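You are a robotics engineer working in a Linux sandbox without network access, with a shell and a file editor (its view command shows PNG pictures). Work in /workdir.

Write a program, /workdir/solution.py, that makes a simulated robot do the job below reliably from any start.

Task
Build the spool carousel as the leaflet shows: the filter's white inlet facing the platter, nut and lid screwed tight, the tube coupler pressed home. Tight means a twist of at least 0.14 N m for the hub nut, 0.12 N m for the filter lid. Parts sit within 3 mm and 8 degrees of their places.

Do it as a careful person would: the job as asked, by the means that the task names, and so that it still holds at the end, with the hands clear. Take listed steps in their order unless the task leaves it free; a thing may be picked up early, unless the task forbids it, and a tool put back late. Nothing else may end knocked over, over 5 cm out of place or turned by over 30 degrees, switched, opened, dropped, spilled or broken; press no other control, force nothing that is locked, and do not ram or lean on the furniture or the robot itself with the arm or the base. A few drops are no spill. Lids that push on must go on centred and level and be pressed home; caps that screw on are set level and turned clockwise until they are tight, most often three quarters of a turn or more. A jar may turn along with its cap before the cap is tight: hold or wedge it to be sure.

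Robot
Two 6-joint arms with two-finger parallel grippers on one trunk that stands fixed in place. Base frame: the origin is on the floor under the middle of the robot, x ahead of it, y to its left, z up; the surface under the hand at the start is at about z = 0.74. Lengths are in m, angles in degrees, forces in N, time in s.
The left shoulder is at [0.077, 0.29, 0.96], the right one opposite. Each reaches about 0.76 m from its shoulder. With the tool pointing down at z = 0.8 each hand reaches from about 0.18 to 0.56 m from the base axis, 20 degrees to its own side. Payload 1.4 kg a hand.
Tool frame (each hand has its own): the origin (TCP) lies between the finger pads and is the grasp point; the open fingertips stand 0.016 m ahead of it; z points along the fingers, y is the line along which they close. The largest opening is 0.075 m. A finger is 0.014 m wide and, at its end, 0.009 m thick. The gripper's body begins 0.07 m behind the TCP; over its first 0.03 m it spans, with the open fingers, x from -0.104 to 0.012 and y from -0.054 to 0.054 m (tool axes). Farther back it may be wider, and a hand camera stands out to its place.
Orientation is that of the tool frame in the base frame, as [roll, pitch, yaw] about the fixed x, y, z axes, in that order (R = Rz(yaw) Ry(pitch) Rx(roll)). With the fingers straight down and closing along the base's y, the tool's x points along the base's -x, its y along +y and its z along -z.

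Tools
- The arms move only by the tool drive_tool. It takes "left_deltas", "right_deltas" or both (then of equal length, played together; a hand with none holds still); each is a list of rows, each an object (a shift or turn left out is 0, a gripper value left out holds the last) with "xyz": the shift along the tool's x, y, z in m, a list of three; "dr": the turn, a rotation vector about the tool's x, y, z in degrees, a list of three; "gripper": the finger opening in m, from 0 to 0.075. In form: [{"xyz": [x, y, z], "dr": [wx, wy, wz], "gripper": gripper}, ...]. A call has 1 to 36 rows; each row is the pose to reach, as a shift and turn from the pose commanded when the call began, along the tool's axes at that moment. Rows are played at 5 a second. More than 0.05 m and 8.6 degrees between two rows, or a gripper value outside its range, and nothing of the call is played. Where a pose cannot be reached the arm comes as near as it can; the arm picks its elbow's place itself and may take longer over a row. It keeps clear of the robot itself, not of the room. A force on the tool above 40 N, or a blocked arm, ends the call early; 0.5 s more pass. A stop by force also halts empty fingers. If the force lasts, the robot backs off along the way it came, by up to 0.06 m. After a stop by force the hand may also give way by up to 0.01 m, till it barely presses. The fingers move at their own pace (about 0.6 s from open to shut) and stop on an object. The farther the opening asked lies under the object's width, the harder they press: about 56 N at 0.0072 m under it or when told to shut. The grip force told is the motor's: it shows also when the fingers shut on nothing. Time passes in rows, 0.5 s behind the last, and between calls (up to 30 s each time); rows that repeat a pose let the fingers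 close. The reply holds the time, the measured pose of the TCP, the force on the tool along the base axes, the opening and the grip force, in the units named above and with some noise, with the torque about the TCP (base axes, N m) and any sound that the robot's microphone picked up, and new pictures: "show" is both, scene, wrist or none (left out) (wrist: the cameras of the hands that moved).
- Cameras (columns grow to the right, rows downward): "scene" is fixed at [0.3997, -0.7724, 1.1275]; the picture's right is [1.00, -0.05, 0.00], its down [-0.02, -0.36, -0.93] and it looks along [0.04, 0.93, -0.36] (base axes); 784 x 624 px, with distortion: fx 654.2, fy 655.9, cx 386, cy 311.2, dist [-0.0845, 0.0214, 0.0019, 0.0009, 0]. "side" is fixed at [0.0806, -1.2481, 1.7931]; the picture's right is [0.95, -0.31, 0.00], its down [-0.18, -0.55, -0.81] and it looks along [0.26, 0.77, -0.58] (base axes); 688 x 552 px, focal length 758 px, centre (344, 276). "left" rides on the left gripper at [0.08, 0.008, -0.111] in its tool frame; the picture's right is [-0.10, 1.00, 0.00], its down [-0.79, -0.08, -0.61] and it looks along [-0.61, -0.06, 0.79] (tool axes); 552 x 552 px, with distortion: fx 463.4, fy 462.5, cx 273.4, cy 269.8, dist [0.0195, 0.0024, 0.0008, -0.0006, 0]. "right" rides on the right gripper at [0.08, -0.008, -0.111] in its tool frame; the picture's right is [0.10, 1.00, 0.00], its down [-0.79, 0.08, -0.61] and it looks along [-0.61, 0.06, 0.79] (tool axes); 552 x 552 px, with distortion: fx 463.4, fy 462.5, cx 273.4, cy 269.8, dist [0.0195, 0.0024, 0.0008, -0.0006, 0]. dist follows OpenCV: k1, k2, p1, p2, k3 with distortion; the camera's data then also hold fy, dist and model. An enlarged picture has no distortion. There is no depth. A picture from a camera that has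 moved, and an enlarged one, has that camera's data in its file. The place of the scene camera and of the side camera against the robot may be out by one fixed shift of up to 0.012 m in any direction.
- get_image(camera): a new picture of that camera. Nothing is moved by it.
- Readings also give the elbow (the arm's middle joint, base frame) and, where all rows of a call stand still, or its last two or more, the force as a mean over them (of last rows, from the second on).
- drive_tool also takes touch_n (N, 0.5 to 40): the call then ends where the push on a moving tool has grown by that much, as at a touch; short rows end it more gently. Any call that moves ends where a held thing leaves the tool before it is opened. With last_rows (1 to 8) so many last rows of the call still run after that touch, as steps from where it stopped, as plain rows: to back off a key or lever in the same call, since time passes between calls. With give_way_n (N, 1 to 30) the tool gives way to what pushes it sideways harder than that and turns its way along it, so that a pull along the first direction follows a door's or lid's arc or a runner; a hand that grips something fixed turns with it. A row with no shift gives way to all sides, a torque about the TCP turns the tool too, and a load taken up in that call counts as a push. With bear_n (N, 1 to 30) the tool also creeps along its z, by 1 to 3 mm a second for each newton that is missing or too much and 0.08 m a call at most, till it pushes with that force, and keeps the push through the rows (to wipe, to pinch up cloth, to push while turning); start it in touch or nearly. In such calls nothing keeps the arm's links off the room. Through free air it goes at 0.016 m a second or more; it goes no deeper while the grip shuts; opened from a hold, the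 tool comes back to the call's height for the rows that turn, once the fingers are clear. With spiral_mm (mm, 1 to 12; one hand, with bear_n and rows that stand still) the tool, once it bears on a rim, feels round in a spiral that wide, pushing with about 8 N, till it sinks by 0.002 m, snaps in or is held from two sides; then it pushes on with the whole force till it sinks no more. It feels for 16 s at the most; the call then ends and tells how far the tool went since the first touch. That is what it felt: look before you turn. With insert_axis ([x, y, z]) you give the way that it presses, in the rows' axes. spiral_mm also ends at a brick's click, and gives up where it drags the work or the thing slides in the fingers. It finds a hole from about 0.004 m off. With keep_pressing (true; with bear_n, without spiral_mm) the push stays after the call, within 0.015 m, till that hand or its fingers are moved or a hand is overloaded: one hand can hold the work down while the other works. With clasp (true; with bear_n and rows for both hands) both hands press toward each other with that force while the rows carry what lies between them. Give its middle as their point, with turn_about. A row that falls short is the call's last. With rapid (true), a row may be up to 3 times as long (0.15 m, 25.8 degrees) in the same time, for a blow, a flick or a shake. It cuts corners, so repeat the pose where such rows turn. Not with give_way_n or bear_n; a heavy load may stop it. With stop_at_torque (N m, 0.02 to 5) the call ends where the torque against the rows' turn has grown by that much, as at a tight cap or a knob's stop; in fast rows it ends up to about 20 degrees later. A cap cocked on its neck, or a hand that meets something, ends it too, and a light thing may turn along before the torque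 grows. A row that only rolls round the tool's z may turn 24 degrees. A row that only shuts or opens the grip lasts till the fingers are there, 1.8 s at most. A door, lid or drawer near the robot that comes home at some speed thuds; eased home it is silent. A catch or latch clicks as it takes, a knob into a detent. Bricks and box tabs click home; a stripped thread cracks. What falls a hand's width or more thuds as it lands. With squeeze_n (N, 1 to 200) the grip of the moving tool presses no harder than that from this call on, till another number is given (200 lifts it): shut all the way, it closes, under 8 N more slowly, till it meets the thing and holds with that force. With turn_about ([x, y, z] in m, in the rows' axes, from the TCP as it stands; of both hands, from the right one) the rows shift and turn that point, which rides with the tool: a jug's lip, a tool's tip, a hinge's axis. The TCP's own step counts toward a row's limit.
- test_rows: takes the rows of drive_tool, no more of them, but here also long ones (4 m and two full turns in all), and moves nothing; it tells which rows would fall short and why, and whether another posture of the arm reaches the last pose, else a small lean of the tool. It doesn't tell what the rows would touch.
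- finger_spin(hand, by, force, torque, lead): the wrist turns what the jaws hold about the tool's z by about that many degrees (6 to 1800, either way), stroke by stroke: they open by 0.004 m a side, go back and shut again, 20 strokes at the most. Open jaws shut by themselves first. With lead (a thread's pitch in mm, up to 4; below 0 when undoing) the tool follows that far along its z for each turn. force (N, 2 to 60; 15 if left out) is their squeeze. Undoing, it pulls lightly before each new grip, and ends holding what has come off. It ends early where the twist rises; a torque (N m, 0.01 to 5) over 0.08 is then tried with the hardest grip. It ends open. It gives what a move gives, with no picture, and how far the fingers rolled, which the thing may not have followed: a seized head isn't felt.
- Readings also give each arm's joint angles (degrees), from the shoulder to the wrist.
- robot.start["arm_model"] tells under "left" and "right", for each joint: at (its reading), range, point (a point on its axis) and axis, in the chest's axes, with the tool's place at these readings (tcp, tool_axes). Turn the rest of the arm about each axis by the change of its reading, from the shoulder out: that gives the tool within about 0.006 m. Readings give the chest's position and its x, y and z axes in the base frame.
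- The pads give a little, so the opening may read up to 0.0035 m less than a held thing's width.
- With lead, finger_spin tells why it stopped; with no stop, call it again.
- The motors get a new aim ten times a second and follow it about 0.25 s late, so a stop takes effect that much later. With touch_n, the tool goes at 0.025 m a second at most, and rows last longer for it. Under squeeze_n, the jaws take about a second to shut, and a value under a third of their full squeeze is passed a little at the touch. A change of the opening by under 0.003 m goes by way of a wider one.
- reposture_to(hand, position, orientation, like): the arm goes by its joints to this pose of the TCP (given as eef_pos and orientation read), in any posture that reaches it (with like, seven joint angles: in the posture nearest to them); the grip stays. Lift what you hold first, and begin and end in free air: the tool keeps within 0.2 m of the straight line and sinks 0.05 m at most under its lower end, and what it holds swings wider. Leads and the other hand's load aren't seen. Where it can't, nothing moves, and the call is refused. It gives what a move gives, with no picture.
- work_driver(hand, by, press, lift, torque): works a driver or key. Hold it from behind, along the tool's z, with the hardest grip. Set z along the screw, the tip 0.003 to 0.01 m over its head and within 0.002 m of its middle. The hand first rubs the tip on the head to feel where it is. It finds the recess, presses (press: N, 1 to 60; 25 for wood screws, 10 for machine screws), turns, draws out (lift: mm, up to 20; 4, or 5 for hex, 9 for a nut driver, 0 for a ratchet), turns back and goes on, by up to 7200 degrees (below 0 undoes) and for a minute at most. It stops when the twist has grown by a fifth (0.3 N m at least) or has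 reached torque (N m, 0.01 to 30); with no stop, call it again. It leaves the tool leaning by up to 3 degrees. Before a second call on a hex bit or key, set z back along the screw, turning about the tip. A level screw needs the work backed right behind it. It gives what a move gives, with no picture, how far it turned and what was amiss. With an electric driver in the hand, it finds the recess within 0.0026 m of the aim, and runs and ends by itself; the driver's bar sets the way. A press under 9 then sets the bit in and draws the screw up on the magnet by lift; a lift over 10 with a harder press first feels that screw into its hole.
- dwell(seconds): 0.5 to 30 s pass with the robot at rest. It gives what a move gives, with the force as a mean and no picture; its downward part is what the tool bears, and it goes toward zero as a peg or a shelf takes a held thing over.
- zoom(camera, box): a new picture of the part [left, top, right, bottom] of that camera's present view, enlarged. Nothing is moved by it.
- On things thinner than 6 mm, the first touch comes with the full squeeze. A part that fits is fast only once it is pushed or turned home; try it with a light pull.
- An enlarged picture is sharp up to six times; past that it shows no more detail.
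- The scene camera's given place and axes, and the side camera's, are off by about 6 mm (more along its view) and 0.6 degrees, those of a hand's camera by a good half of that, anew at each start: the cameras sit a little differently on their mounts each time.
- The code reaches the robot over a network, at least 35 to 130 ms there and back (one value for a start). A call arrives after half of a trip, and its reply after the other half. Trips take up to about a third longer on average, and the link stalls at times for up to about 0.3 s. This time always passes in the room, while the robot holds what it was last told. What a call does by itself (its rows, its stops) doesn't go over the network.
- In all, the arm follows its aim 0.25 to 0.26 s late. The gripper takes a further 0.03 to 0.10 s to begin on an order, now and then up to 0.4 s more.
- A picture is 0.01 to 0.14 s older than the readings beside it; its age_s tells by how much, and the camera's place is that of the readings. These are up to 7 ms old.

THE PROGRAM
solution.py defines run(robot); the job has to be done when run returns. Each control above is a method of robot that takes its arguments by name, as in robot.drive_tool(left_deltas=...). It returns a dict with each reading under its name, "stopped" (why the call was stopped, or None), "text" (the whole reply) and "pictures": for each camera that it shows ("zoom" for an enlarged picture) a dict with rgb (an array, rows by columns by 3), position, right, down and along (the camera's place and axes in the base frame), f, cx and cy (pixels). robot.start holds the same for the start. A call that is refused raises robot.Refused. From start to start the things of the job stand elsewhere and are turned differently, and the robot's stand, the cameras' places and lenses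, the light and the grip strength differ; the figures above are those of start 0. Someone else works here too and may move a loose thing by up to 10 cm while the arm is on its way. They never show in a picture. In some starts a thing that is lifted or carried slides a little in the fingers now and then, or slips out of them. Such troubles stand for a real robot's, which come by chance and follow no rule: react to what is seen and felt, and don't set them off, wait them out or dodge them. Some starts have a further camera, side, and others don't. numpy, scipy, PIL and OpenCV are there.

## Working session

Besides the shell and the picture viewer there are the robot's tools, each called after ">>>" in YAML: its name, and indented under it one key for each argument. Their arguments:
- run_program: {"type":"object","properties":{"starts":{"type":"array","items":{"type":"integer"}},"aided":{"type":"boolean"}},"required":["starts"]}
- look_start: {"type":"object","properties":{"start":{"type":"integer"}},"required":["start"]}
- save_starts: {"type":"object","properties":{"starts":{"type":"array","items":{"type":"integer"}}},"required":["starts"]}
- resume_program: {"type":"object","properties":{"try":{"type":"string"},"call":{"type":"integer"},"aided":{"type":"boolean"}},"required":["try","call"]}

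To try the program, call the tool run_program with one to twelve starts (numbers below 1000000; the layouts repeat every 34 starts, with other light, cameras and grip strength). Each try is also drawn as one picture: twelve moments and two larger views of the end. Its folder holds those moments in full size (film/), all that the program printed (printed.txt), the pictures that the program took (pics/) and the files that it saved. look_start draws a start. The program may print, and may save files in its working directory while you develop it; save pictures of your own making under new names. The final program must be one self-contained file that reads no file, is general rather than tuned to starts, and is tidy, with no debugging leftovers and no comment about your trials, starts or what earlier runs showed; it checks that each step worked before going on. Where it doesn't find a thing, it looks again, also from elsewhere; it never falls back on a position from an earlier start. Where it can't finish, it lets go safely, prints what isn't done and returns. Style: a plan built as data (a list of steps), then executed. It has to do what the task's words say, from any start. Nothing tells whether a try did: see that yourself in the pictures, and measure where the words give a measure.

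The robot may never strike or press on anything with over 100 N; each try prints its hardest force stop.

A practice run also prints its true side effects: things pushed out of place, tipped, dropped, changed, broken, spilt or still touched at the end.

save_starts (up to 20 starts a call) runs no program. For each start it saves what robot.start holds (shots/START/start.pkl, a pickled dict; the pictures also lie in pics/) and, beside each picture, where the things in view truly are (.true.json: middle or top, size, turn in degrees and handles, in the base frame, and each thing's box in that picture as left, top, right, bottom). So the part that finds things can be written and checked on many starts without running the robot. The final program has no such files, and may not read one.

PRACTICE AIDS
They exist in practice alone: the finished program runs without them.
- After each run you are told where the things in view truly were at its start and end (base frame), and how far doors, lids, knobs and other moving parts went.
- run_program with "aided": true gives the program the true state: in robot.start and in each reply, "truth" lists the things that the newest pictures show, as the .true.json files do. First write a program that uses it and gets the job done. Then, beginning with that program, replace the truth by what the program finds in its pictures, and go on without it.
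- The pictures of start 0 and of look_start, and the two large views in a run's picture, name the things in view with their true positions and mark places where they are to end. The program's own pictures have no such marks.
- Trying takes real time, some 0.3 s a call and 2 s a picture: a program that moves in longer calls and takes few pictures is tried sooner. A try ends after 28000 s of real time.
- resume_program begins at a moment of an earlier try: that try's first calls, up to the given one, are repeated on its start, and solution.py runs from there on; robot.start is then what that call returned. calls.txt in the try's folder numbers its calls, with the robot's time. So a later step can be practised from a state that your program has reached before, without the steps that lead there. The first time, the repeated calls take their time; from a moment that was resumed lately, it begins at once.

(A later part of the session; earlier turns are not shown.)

View /workdir/tmp/a.png

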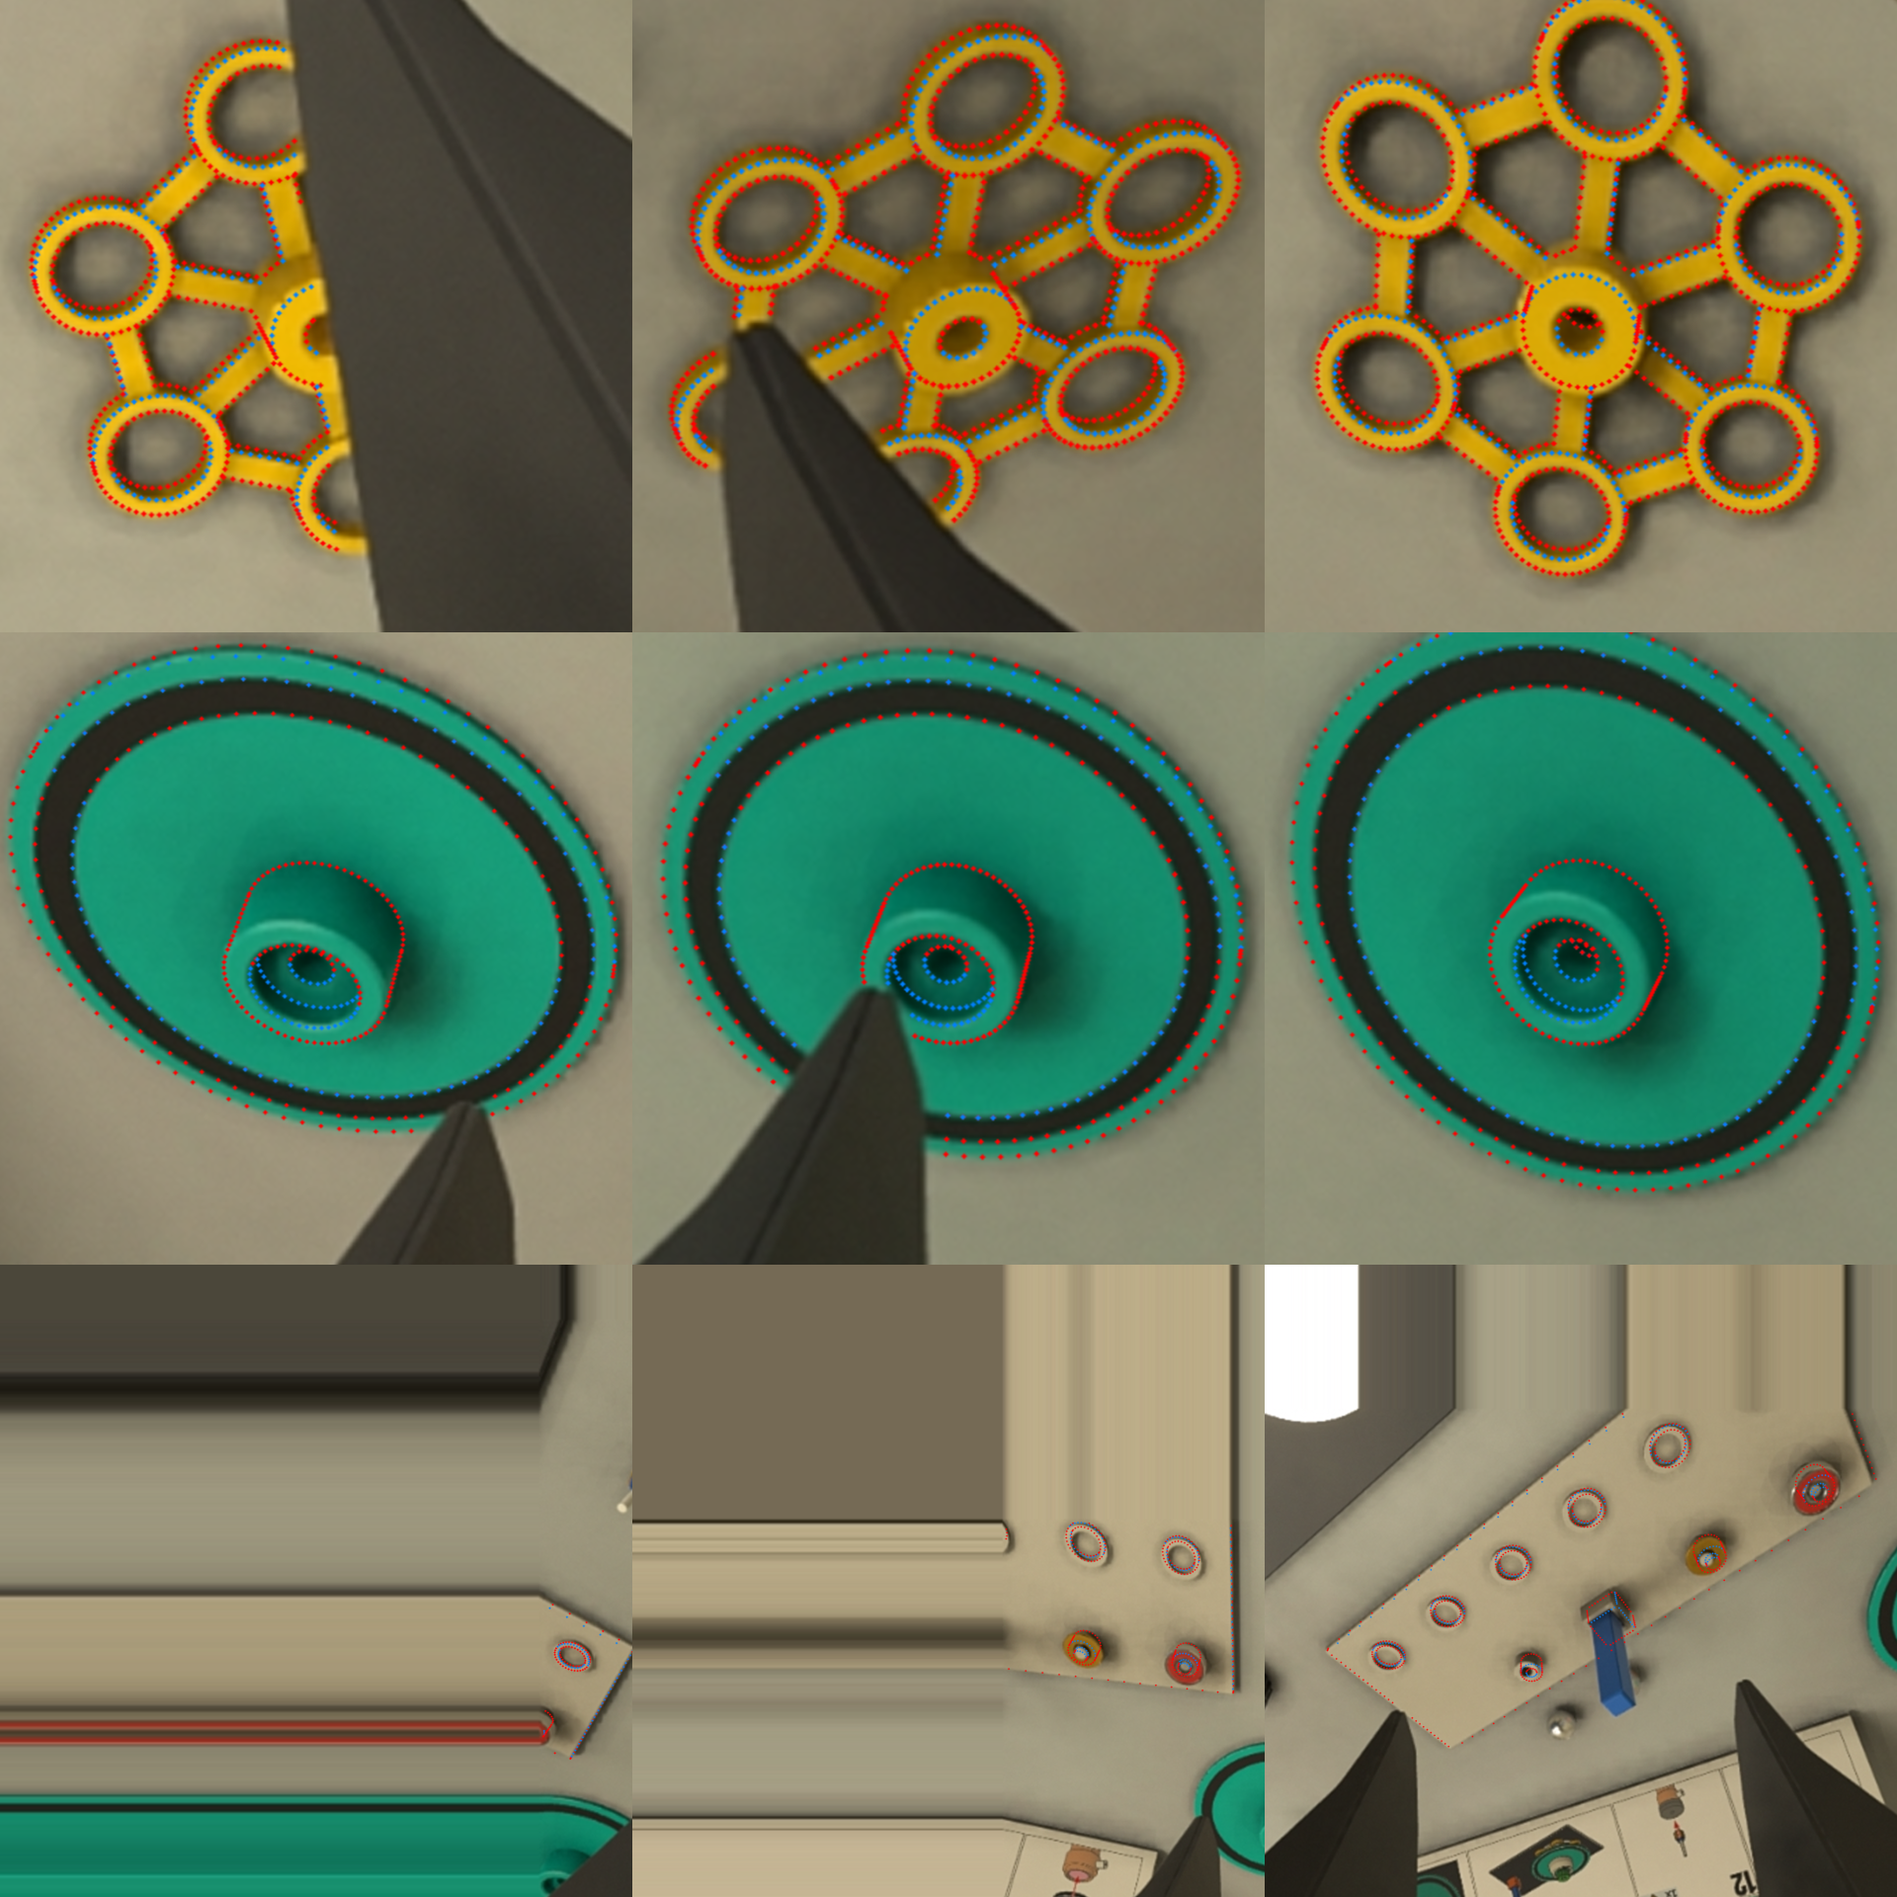

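```bash
cd /workdir && ls -la . src dev runs && wc -l src/* dev/*.py
```

```text
.:
total 96
drwxr-xr-x  9 agent agent  4096 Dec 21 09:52 .
drwxr-xr-x 22 root  root   4096 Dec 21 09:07 ..
drwxr-xr-x  3 agent agent  4096 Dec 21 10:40 dev
drwxr-xr-x  2 agent agent  4096 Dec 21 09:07 pics
drwxr-xr-x 14 agent agent  4096 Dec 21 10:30 runs
drwxr-xr-x 36 agent agent  4096 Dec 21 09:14 shots
-rw-r--r--  1 agent agent 56063 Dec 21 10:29 solution.py
drwxr-xr-x  2 agent agent  4096 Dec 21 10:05 src
drwxr-xr-x  3 agent agent  4096 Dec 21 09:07 start0
drwxr-xr-x  2 agent agent  4096 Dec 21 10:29 tmp

dev:
total 460
drwxr-xr-x 3 agent agent   4096 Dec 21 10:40 .
drwxr-xr-x 9 agent agent   4096 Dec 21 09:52 ..
drwxr-xr-x 2 agent agent   4096 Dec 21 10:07 __pycache__
-rw-r--r-- 1 agent agent    739 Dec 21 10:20 an1.py
-rw-r--r-- 1 agent agent    426 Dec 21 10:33 an2.py
-rw-r--r-- 1 agent agent    947 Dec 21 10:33 an3.py
-rw-r--r-- 1 agent agent    998 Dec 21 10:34 an4.py
-rw-r--r-- 1 agent agent   1033 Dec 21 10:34 an5.py
-rw-r--r-- 1 agent agent    633 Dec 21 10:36 an6.py
-rw-r--r-- 1 agent agent    544 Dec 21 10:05 build.py
-rw-r--r-- 1 agent agent   2183 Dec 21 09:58 bundle.py
-rw-r--r-- 1 agent agent   3853 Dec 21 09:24 cal1.py
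-rw-r--r-- 1 agent agent   1793 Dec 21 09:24 cal2.py
-rw-r--r-- 1 agent agent   2002 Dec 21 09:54 cal3.py
-rw-r--r-- 1 agent agent   1751 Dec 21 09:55 cal4.py
-rw-r--r-- 1 agent agent  54710 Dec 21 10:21 cal5.pkl
-rw-r--r-- 1 agent agent   1060 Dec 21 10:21 cal5.py
-rw-r--r-- 1 agent agent   1483 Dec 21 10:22 cal6.py
-rw-r--r-- 1 agent agent    764 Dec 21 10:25 cal7.py
-rw-r--r-- 1 agent agent  18970 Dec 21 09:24 cal_005.pkl
-rw-r--r-- 1 agent agent   1973 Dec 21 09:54 dims.py
-rw-r--r-- 1 agent agent   1196 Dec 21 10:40 dims2.py
-rw-r--r-- 1 agent agent   3801 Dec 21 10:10 exp1.py
-rw-r--r-- 1 agent agent   3628 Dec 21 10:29 exp2.py
-rw-r--r-- 1 agent agent    165 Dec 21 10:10 fake.py
-rw-r--r-- 1 agent agent  11696 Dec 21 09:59 finger.pkl
-rw-r--r-- 1 agent agent   2722 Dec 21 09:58 finger.py
-rw-r--r-- 1 agent agent  11803 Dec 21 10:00 finger2.pkl
-rw-r--r-- 1 agent agent   1449 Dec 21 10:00 finger2.py
-rw-r--r-- 1 agent agent   1945 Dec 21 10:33 harness.py
-rw-r--r-- 1 agent agent   2349 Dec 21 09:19 kin.py
-rw-r--r-- 1 agent agent   3129 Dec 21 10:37 lib.py
-rw-r--r-- 1 agent agent   1257 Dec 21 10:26 ortho1.py
-rw-r--r-- 1 agent agent 237145 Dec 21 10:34 probe.pkl
-rw-r--r-- 1 agent agent   2313 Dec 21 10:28 surveyopt.py
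-rw-r--r-- 1 agent agent   3754 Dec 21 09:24 vis0.py
-rw-r--r-- 1 agent agent   1364 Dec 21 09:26 wrap.py

runs:
total 56
drwxr-xr-x 14 agent agent 4096 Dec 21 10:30 .
drwxr-xr-x  9 agent agent 4096 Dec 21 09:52 ..
drwxr-xr-x  4 agent agent 4096 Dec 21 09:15 003_start0
drwxr-xr-x  4 agent agent 4096 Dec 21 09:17 004_start14
drwxr-xr-x  4 agent agent 4096 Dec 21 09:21 005_start0
drwxr-xr-x  4 agent agent 4096 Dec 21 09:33 006_start10
drwxr-xr-x  4 agent agent 4096 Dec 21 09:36 007_start10
drwxr-xr-x  4 agent agent 4096 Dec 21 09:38 008_start10
drwxr-xr-x  4 agent agent 4096 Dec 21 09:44 009_start10
drwxr-xr-x  4 agent agent 4096 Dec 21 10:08 010_start10
drwxr-xr-x  4 agent agent 4096 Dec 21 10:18 011_start10
drwxr-xr-x  4 agent agent 4096 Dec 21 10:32 012_start1
drwxr-xr-x  4 agent agent 4096 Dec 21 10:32 012_start23
drwxr-xr-x  4 agent agent 4096 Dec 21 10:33 012_start27

src:
total 76
drwxr-xr-x 2 agent agent  4096 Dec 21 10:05 .
drwxr-xr-x 9 agent agent  4096 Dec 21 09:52 ..
-rw-r--r-- 1 agent agent  6959 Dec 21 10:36 a_geometry.py
-rw-r--r-- 1 agent agent  9782 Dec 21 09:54 b_solids.py
-rw-r--r-- 1 agent agent  4937 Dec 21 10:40 c_parts.py
-rw-r--r-- 1 agent agent  9534 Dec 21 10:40 d_vision.py
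-rw-r--r-- 1 agent agent 10576 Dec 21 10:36 e_arm.py
-rw-r--r-- 1 agent agent  3302 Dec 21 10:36 f_calibration.py
-rw-r--r-- 1 agent agent  1944 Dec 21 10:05 g_finding.py
-rw-r--r-- 1 agent agent  6278 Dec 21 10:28 h_room.py
   184 src/a_geometry.py
   188 src/b_solids.py
    77 src/c_parts.py
   183 src/d_vision.py
   227 src/e_arm.py
    63 src/f_calibration.py
    40 src/g_finding.py
   118 src/h_room.py
    17 dev/an1.py
     8 dev/an2.py
    16 dev/an3.py
    23 dev/an4.py
    16 dev/an5.py
    12 dev/an6.py
     8 dev/build.py
    29 dev/bundle.py
    59 dev/cal1.py
    33 dev/cal2.py
    30 dev/cal3.py
    24 dev/cal4.py
    19 dev/cal5.py
    21 dev/cal6.py
    14 dev/cal7.py
    29 dev/dims.py
    19 dev/dims2.py
    56 dev/exp1.py
    51 dev/exp2.py
     3 dev/fake.py
    44 dev/finger.py
    23 dev/finger2.py
    41 dev/harness.py
    51 dev/kin.py
    49 dev/lib.py
    18 dev/ortho1.py
    31 dev/surveyopt.py
    63 dev/vis0.py
    27 dev/wrap.py
  1914 total
```

```bash
cd /workdir && cat src/a_geometry.py src/b_solids.py src/c_parts.py
```

```text
"""Builds the spool carousel with two soft arms that are guided by their hand cameras.

The arms first calibrate themselves on the carousel's base plate and survey the table. Then the
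steps of PLAN are carried out in order: each part is found, picked up, measured in the fingers,
lined up with its place, put there and checked in a fresh picture.

Lengths are in metres and angles in radians unless a name or a docstring says otherwise.
"""
from contextlib import suppress
from dataclasses import dataclass, field

import cv2
import numpy as np
from scipy.optimize import least_squares
from scipy.spatial import ConvexHull
from scipy.spatial.transform import Rotation

MM = 1e-3
DEG = np.pi / 180
TABLE = 0.74
UP = np.array([0.0, 0.0, 1.0])


class Trouble(Exception):
    """Something did not go as it should; the step may be tried again."""


# ---------------------------------------------------------------------------------------------
# Poses
# ---------------------------------------------------------------------------------------------

def rot(vector):
    """Rotation matrix of a rotation vector."""
    return cv2.Rodrigues(np.array(vector, float))[0]


def rotvec(R):
    return Rotation.from_matrix(R[:3, :3]).as_rotvec()


def pose(R=None, p=(0, 0, 0)):
    T = np.eye(4)
    if R is not None:
        T[:3, :3] = R
    T[:3, 3] = p
    return T


def inv(T):
    return pose(T[:3, :3].T, -T[:3, :3].T @ T[:3, 3])


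def apply(T, points):
    return np.asarray(points, float) @ T[:3, :3].T + T[:3, 3]


def unit(v):
    return v / (np.linalg.norm(v, axis=-1, keepdims=True) + 1e-12)


def spin(angle):
    return pose(rot(UP * angle))


def shifted(T, shift):
    return pose(T[:3, :3], T[:3, 3] + shift)


def raised(T, height):
    return shifted(T, UP * height)


def nudged(T, step):
    """T shifted by step[:3] and turned about its own origin by step[3:], both along outer axes."""
    return pose(rot(step[3:]) @ T[:3, :3], T[:3, 3] + step[:3])


def difference(T, origin):
    """The step that nudges `origin` into T."""
    return np.r_[T[:3, 3] - origin[:3, 3], rotvec(T[:3, :3] @ origin[:3, :3].T)]


def heading(T):
    return np.arctan2(T[1, 0] - T[0, 1], T[0, 0] + T[1, 1])


def wrap(angle, period=2 * np.pi):
    return (angle + period / 2) % period - period / 2


def angle_between(a, b):
    return np.arccos(np.clip(unit(a) @ unit(b), -1, 1))


def swing(a, b):
    """The smallest rotation that turns direction a into direction b."""
    return rot(unit(np.cross(a, b)) * angle_between(a, b))


def apart(A, B):
    """Distance between two poses, seen from above."""
    return np.linalg.norm(A[:2, 3] - B[:2, 3])


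def tool_pose(point, yaw, pitch):
    """Fingers down, closing level; a positive pitch points them towards `yaw`, away from the camera."""
    return pose(rot(UP * yaw) @ rot([0, -pitch, 0]) @ np.diag([-1.0, 1.0, -1.0]), point)


# ---------------------------------------------------------------------------------------------
# Kinematics
# ---------------------------------------------------------------------------------------------

LIMITS = np.array([[-148, 173], [-88, 118], [2, 175], [-88, 88], [2, 178], [-118, 118]]) * DEG


class Chain:
    """The six joints of one arm; `side` is 1 for the left arm and -1 for the right one.

    `stand` and `hand` are the steps by which the shoulder and the hand sit off their nominal places.
    """

    def __init__(self, side, stand=(0.0,) * 6, hand=(0.0,) * 6):
        self.side = side
        self.shoulder = np.array([0.06, 0.3 * side, 0.96])
        self.stand = nudged(pose(p=self.shoulder), stand) @ pose(p=-self.shoulder)
        self.hand = nudged(np.eye(4), hand)
        self.points = self.shoulder + np.array([
            [0, 0, -0.0409], [0.02, 0, 0], [0.02, 0, 0.264], [-0.04, 0, 0.509],
            [-0.0795, 0, 0.583], [-0.04, -0.0353 * side, 0.583]])
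        self.axes = np.array([[0, 0, -side], [0, 1, 0], [0, 1, 0], [0, 1, 0], [-side, 0, 0], [0, 1, 0]], float)
        self.tool = pose([[1, 0, 0], [0, 0, -side], [0, side, 0]], self.shoulder + [0.004, -0.1663 * side, 0.583])

    def frames(self, q):
        """The tool's pose, and a point and the direction of each joint's axis."""
        T, points, axes = self.stand, [], []
        for point, axis, angle in zip(self.points, self.axes, q):
            points.append(apply(T, point))
            axes.append(T[:3, :3] @ axis)
            R = rot(axis * angle)
            T = T @ pose(R, point - R @ point)
        return T @ self.tool @ self.hand, np.array(points), np.array(axes)

    def forward(self, q):
        return self.frames(q)[0]

    def jacobian(self, q, point):
        _, points, axes = self.frames(q)
        return np.r_[np.cross(axes, point - points).T, axes.T]

    def gravity(self, q):
        """Rough torque of the arm's own weight on each joint."""
        T, points, axes = self.frames(q)
        centres = np.array([points[0], (points[1] + points[2]) / 2, (points[2] + points[3]) / 2,
                            points[4], points[5], apply(T, [-0.044, 0, -0.08])])
        weights = np.outer([0, 1.4, 1.0, 0.45, 0.35, 0.7], -9.81 * UP)
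        return np.array([axes[j] @ np.cross(centres[j:] - points[j], weights[j:]).sum(0) for j in range(6)])

    def inverse(self, T):
        """Joint angles for one tool pose or for an array of them; NaN where it is out of reach."""
        T = inv(self.stand) @ T @ inv(self.hand)
        R = T[..., :3, :3]
        wrist = T[..., :3, 3] - R @ [0.044, 0, 0.1663] - self.shoulder
        azimuth = np.arctan2(wrist[..., 1], wrist[..., 0])
        c, s = np.cos(azimuth)[..., None], np.sin(azimuth)[..., None]
        out, across, up = c * R[..., 0, :] + s * R[..., 1, :], c * R[..., 1, :] - s * R[..., 0, :], R[..., 2, :]
        q5 = np.arccos(np.clip(-self.side * across[..., 2], -1, 1))
        slope = np.arctan2(out[..., 2], up[..., 2])
        u = np.hypot(wrist[..., 0], wrist[..., 1]) - 0.02 - 0.074 * np.sin(slope)
        w = wrist[..., 2] - 0.074 * np.cos(slope)
        upper, fore, crank = 0.264, np.hypot(0.06, 0.245), np.arctan2(0.06, 0.245)
        cosine = (u * u + w * w - upper ** 2 - fore ** 2) / (2 * upper * fore)
        bend = np.arccos(np.where(abs(cosine) <= 1, cosine, np.nan))
        q2 = np.arctan2(u, w) - np.arctan2(fore * np.sin(bend), upper + fore * np.cos(bend))
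        x_out = np.cos(slope) * out[..., 0] - np.sin(slope) * up[..., 0]
        x_up = np.sin(slope) * out[..., 0] + np.cos(slope) * up[..., 0]
        q6 = np.arctan2(-self.side * np.sin(q5) * across[..., 0] - np.cos(q5) * x_up, x_out)
        return np.stack([-self.side * azimuth, q2, bend + crank, wrap(slope - q2 - bend - crank), q5, q6], -1)

    @staticmethod
    def room(q):
        """How far the joints are from their limits and from a straight elbow."""
        margin = np.minimum(q - LIMITS[:, 0], LIMITS[:, 1] - q).min(-1)
        return np.nan_to_num(np.minimum(margin, q[..., 2] - 24 * DEG), nan=-1.0)


# ---------------------------------------------------------------------------------------------
# Solids. They are given in mm. Each tells its edges as seen from an eye (points, directions and
# weights), a sample of its surface, and which rays it blocks.
# ---------------------------------------------------------------------------------------------

def seen_edges(points, tangents, normals_a, normals_b, eye):
    """Keeps the edges that face the eye; outlines count in full, creases the less the flatter."""
    front_a, front_b = (((eye - points) * n).sum(1) > 0 for n in (normals_a, normals_b))
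    crease = np.where((normals_a * normals_b).sum(1) < 0.4, 0.4, 0.0)
    weights = np.where(front_a != front_b, 1.0, crease * front_a)
    keep = weights > 0
    return points[keep], tangents[keep], weights[keep]


def polar(radius, angle, height):
    return np.stack(np.broadcast_arrays(radius * np.cos(angle), radius * np.sin(angle), height), -1)


class Turned:
    """A body of revolution. Its (radius, height) profile runs out along the bottom and back on top."""

    GRID = 0.1 * MM

    def __init__(self, colour, profile, frame=None, lobes=(0, 0.0)):
        self.colour, self.frame = colour, np.eye(4) if frame is None else frame
        self.profile = np.array(profile, float) * MM
        self.lobes, self.notch = lobes[0], lobes[1] * MM
        self.steps = np.roll(self.profile, -1, 0) - self.profile
        self.normals = unit(self.steps[:, ::-1] * [1, -1])
        self.radius, self.low, self.high = self.profile[:, 0].max(), self.profile[:, 1].min(), self.profile[:, 1].max()
        cells = np.round((self.profile - [0, self.low]) / self.GRID).astype(np.int32)
        section = cv2.fillPoly(np.zeros(cells.max(0)[::-1] + 3, np.uint8), [cells + [0, 1]], 1)
        self.section = cv2.erode(section, np.ones((3, 3), np.uint8)) > 0
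        self.rims = [np.vstack(c) for c in zip(*(self.rim(i) for i, p in enumerate(self.profile) if p[0] > 0))]

    def cut(self, radius, angle):
        """How deep the notches between the lobes go."""
        return (radius > self.radius - 1.5 * MM) * self.notch * (1 - abs(np.cos(self.lobes * angle / 2)))

    def rim(self, i):
        radius, height = self.profile[i]
        count = 4 * self.lobes if self.cut(radius, 0.1) else int(np.clip(radius / MM * 4, 16, 90))
        angle = (np.arange(count) + 0.5) * 2 * np.pi / count
        points, ahead = (polar(radius - self.cut(radius, a), a, height) for a in (angle, angle + 1e-3))
        facing = np.arctan2(*(ahead - points).T[1::-1]) - np.pi / 2
        return (points, unit(ahead - points), *(polar(n[0], facing, n[1]) for n in self.normals[[i - 1, i]]))

    def edges(self, eye):
        found = [seen_edges(*self.rims, eye)]
        for start, step, normal in zip(self.profile, self.steps, self.normals):
            if normal[0] > 0.5 and step[1] > 2.5 * MM and not self.lobes:
                touch = (start[0] + step[0] * (eye[2] - start[1]) / step[1]) / (np.hypot(*eye[:2]) + 1e-9)
                count = int(np.clip(step[1] / (1.5 * MM), 3, 16))
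                radius, height = (start + np.outer((np.arange(count) + 0.5) / count, step)).T
                for side in (-1, 1) if abs(touch) < 1 else ():
                    points = polar(radius, np.arctan2(eye[1], eye[0]) + side * np.arccos(touch), height)
                    found.append((points, np.tile(unit(points[1] - points[0]), (count, 1)), np.ones(count)))
        return [np.concatenate(c) for c in zip(*found)]

    def surface(self, count, rng):
        areas = np.linalg.norm(self.steps, axis=1) * (self.profile[:, 0] + self.steps[:, 0] / 2) * 2 * np.pi
        i, angle = rng.choice(len(areas), count, p=areas / areas.sum()), rng.uniform(0, 2 * np.pi, count)
        radius, height = (self.profile[i] + self.steps[i] * rng.uniform(0.15, 0.85, (count, 1))).T
        return (polar(radius - self.cut(radius, angle), angle, height),
                polar(self.normals[i, 0], angle, self.normals[i, 1]), areas.sum())

    def corners(self):
        return self.rims[0]

    def blocks(self, starts, eye):
        rays = unit(eye - starts) + 1e-9
        slab = np.sort(([self.low, self.high] - starts[:, 2:]) / rays[:, 2:], 1)
        flat = (rays[:, :2] ** 2).sum(1)
        middle = -(starts[:, :2] * rays[:, :2]).sum(1) / flat
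        half = np.sqrt(np.maximum(middle ** 2 - ((starts[:, :2] ** 2).sum(1) - self.radius ** 2) / flat, 0))
        enter = np.maximum(np.maximum(slab[:, 0], middle - half), 0.5 * MM)
        leave = np.minimum(slab[:, 1], middle + half)
        hit = leave > enter
        along = enter[hit, None] + np.outer((leave - enter)[hit], np.linspace(0.02, 0.98, 24))
        x, y, z = np.moveaxis(starts[hit, None] + along[..., None] * rays[hit, None], -1, 0)
        radius = np.hypot(x, y)
        radius += self.cut(radius, np.arctan2(y, x)) if self.lobes else 0
        column = np.minimum(np.round(radius / self.GRID).astype(int), self.section.shape[1] - 1)
        hit[hit] = self.section[np.round((z - self.low) / self.GRID).astype(int) + 1, column].any(1)
        return hit


class Ball(Turned):
    """A sphere that rests on its origin."""

    def __init__(self, colour, radius):
        angle = np.linspace(0, np.pi, 13)
        super().__init__(colour, np.c_[radius * np.sin(angle).round(6), radius * (1 - np.cos(angle))])

    def edges(self, eye):
        sight = eye - UP * self.radius
        near = self.radius / np.linalg.norm(sight)
        angle, R = np.arange(40) * 2 * np.pi / 40, swing(UP, sight)
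        points = polar(np.sqrt(1 - near ** 2), angle, near) @ R.T * self.radius + UP * self.radius
        return points, polar(1.0, angle + np.pi / 2, 0.0) @ R.T, np.ones(40)


class Convex:
    """The convex hull of some points."""

    def __init__(self, colour, points, frame=None):
        self.colour, self.frame = colour, np.eye(4) if frame is None else frame
        self.points = np.array(points, float) * MM
        hull = ConvexHull(self.points)
        self.faces, self.normals = self.points[hull.simplices], hull.equations[:, :3]
        self.planes = np.unique(hull.equations.round(6), axis=0)
        found = []
        for i, k in np.ndindex(hull.neighbors.shape):
            j = hull.neighbors[i, k]
            a, b = np.delete(self.faces[i], k, 0)
            length = np.linalg.norm(b - a)
            if i < j and self.normals[i] @ self.normals[j] < 0.9999 and length > 2.5 * MM:
                count = int(np.clip(length / (2 * MM), 3, 30))
                found.append([a + np.outer((np.arange(count) + 1) / (count + 1), b - a)]
                             + [np.tile(v, (count, 1)) for v in (unit(b - a), self.normals[i], self.normals[j])])
        self.rims = [np.vstack(c) for c in zip(*found)]

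    def edges(self, eye):
        return seen_edges(*self.rims, eye)

    def surface(self, count, rng):
        a, b, c = self.faces.transpose(1, 0, 2)
        areas = np.linalg.norm(np.cross(b - a, c - a), axis=1) / 2
        i = rng.choice(len(areas), count, p=areas / areas.sum())
        return (self.faces[i] * rng.dirichlet([2, 2, 2], count)[..., None]).sum(1), self.normals[i], areas.sum()

    def corners(self):
        return self.points

    def blocks(self, starts, eye):
        rate = unit(eye - starts) @ self.planes[:, :3].T + 1e-12
        cross = -(starts @ self.planes[:, :3].T + self.planes[:, 3] + 0.1 * MM) / rate
        return np.where(rate < 0, cross, 0.5 * MM).max(1) < np.where(rate > 0, cross, np.inf).min(1)


def tube(colour, inner, outer, low, high, frame=None):
    return Turned(colour, [(inner, low), (outer, low), (outer, high), (inner, high)], frame)


def block(colour, xs, ys, zs, frame=None):
    return Convex(colour, [(x, y, z) for x in xs for y in ys for z in zs], frame)


def prism(colour, sides, levels):
    """A regular prism; `levels` lists (half width across the flats, height)."""
    angle = (np.arange(sides) + 0.5) * 2 * np.pi / sides
    return Convex(colour, np.vstack([polar(w / np.cos(np.pi / sides), angle, float(z)) for w, z in levels]))


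class Shape:
    """Several solids in one frame. `period` is the turn about z after which it looks the same (0: any)."""

    def __init__(self, solids, period=0.0):
        self.solids, self.period = solids, period
        rng = np.random.default_rng(0)
        samples = [s.surface(400, rng) for s in solids]
        total = sum(area for _, _, area in samples)
        kept = [(apply(s.frame, p[:n]), normals[:n] @ s.frame[:3, :3].T, np.full(n, s.colour))
                for s, (p, normals, area) in zip(solids, samples) for n in [int(400 * area / total)]]
        self.dots, self.normals, self.colours = (np.concatenate(c) for c in zip(*kept))
        self.corners = np.vstack([apply(s.frame, s.corners()) for s in solids])
        self.radius, self.height = np.hypot(*self.corners.T[:2]).max(), self.corners[:, 2].max()
        self.middle = UP * self.height / 2

    def blocks(self, points, eye):
        return np.any([s.blocks(apply(inv(s.frame), points), apply(inv(s.frame), eye)) for s in self.solids], 0)

    def edges(self, eye):
        found = []
        for solid in self.solids:
            points, tangents, weights = solid.edges(apply(inv(solid.frame), eye))
            found.append((apply(solid.frame, points), tangents @ solid.frame[:3, :3].T, weights))
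        points, tangents, weights = (np.concatenate(c) for c in zip(*found))
        free = ~self.blocks(points, eye)
        return points[free], tangents[free], weights[free]

    def skin(self, eye):
        """The surface samples that the eye sees, and their colours."""
        facing = (unit(eye - self.dots) * self.normals).sum(1) > 0.2
        seen = facing & ~self.blocks(self.dots, eye)
        return self.dots[seen], self.colours[seen]


# ---------------------------------------------------------------------------------------------
# The kit. Each part has its origin in the middle of its underside; the base has it under the axle.
# ---------------------------------------------------------------------------------------------

def at(x=0.0, y=0.0, z=0.0, turn=0.0):
    """A pose given in mm and degrees."""
    return pose(rot(UP * turn * DEG), np.array([x, y, z]) * MM)


DIMS = dict(
    base=dict(t=4, ri=36, ro=48, sw=10.2, sh=24, si=6.2, sc=1.5, ra=3.9, rt=2.8, c=1.3),
    cage=dict(R=42, ri=10.3, ro=13.5, h=7.5, rh=10.5, hh=17.5, rb=4.4, w=2.5, hs=4),
    platter=dict(R=65, t=4, a=52, b=59, rh=16.5, c=1.2, H=26, rs=11.2, d=19, rb=4.6),
    adapter=dict(R=25.5, z=12, rt=21.5, H=22, ri=17),
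    bearing=dict(R=11, H=7, c=.5, a=6, b=9.6, ri=4.1),
    washer=dict(R=10, H=2, ri=4.4),
    nut=dict(R=14, H=12, ri=4.4, n=1.4),
    post=dict(w=6, c=1, H=80),
    housing=dict(w=10, z=12, R=16, z2=32, rn=13.3, H=38, ri=11, zi=22, r1=3.5, r2=4.5, x2=24, f=15),
    felt=dict(R=10, H=19),
    lid=dict(R=17.5, H=13, ri=3.3, n=0.8),
    coupler=dict(rs=2.8, z1=6.5, w=6, z2=16.5, rc=5, z3=20, rt=2, H=45),
    ball=dict(R=9.5),
    tray=dict(a=140,b=50,t=4,x1=-115,x2=-60,x3=0,x4=55,y=28,yr=-28,xr=-115,dr=46,ri=6.5,ro=9,hr=7,sw=9,sh=18,rp=7,rh=6,hh=14),
    leaflet=dict(w=210,L=297,lean=30,t=3))


def make(name, D=None):
    d = type('D', (), D or DIMS[name])
    if name == 'base':
        wall = [(x, s * x, z) for x, z in ((d.si, d.t), (d.sw, d.t), (d.sw, d.sh), (d.si + d.sc, d.sh), (d.si, d.sh - d.sc)) for s in (-1, 1)]
        return Shape([block('dark', (-72, 140), (-72, 72), (0, d.t)), tube('steel', d.ri, d.ro, d.t, d.t + 0.05),
                      Turned('steel', [(0, d.t), (d.ra, d.t), (d.ra, 67 - d.c), (d.rt, 67), (0, 67)])]
                     + [Convex('orange', wall, at(120, turn=a)) for a in range(0, 360, 90)], 2 * np.pi)
    if name == 'cage':
        return Shape([tube('yellow', d.rb, d.rh, 0, d.hh)] + [s for a in range(0, 360, 60) for s in (
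            tube('yellow', d.ri, d.ro, 0, d.h, at(turn=a) @ at(d.R)),
            block('yellow', (d.rh - 1, d.R - d.ro + 1), (-d.w, d.w), (0, d.hs), at(turn=a)),
            block('yellow', (d.ro - 1, d.R - d.ro + 1), (-d.w, d.w), (0, d.hs), at(turn=a) @ at(d.R, turn=120)))], 60 * DEG)
    if name == 'platter':
        return Shape([tube('teal', d.rb, d.R, 0, d.t), tube('dark', d.a, d.b, d.t, d.t + 0.05),
                      Turned('teal', [(d.rb, d.t), (d.rh, d.t), (d.rh, d.H - d.c), (d.rh - d.c, d.H), (d.rs, d.H), (d.rs, d.d), (d.rb, d.d)])])
    if name == 'adapter':
        return Shape([Turned('pale', [(d.ri, 0), (d.R, 0), (d.R, d.z), (d.rt, d.H), (d.ri, d.H)])])
    if name == 'bearing':
        return Shape([Turned('steel', [(d.ri, 0), (d.R - d.c, 0), (d.R, d.c), (d.R, d.H - d.c), (d.R - d.c, d.H), (d.ri, d.H)]), tube('red', d.a, d.b, d.H, d.H + 0.05)])
    if name == 'washer':
        return Shape([tube('yellow', d.ri, d.R, 0, d.H)])
    if name == 'nut':
        return Shape([Turned('green', [(d.ri, 0), (d.R, 0), (d.R, d.H), (d.ri, d.H)], lobes=(10, d.n))], 36 * DEG)
    if name == 'post':
        return Shape([prism('blue', 4, [(d.w - d.c, 0), (d.w, d.c), (d.w, d.H - d.c), (d.w - d.c, d.H)])], 90 * DEG)
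    if name == 'housing':
        return Shape([prism('orange', 4, [(d.w, 0), (d.w, d.z)]),
                      Turned('orange', [(0, d.z), (d.R, d.z), (d.R, d.z2), (d.rn, d.z2), (d.rn, d.H), (d.ri, d.H), (d.ri, d.f), (0, d.f)]),
                      Turned('pale', [(0, 15.5), (d.r1, 15.5), (d.r1, d.x2 - 3), (d.r2, d.x2), (0, d.x2)], pose(rot([0, -np.pi / 2, 0]), UP * d.zi * MM))], 2 * np.pi)
    if name == 'felt':
        return Shape([tube('pink', 0, d.R, 0, d.H)])
    if name == 'lid':
        return Shape([Turned('dark', [(d.ri, 0), (d.R, 0), (d.R, d.H), (d.ri, d.H)], lobes=(18, d.n))], 20 * DEG)
    if name == 'coupler':
        return Shape([Turned('yellow', [(0, 0), (d.rs - 1, 0), (d.rs, 1.5), (d.rs, d.z1), (0, d.z1)]), prism('yellow', 6, [(d.w, d.z1), (d.w, d.z2)]),
                      tube('blue', 0, d.rc, d.z2, d.z3), tube('pale', 0, d.rt, d.z3, d.H)], 60 * DEG)
    if name == 'tray':
        return Shape([block('pale', (-d.a, d.a), (-d.b, d.b), (0, d.t)), block('pale', (-d.sw, d.sw), (-d.sw, d.sw), (d.t, d.sh), at(d.x3, d.y)),
                      tube('pale', 3, d.rh, d.t, d.hh, at(d.x4, d.y))]
                     + [Turned('pale', [(0, d.t), (d.rp, d.t), (d.rp, 16), (3.3, 16), (3.3, 20), (0, 20)], at(x, d.y)) for x in (d.x1, d.x2)]
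                     + [tube('pale', d.ri, d.ro, d.t, d.hr, at(d.xr + k * d.dr, d.yr)) for k in range(6)], 2 * np.pi)
    if name == 'leaflet':
        return Shape([block('pale', (0, d.t), (-d.w, d.w), (0, d.L), pose(rot([0, d.lean * DEG, 0]), UP * 0.003))], 2 * np.pi)
    if name == 'ball':
        return Shape([Ball('steel', d.R)])


SHAPES = {name: make(name) for name in DIMS}
```

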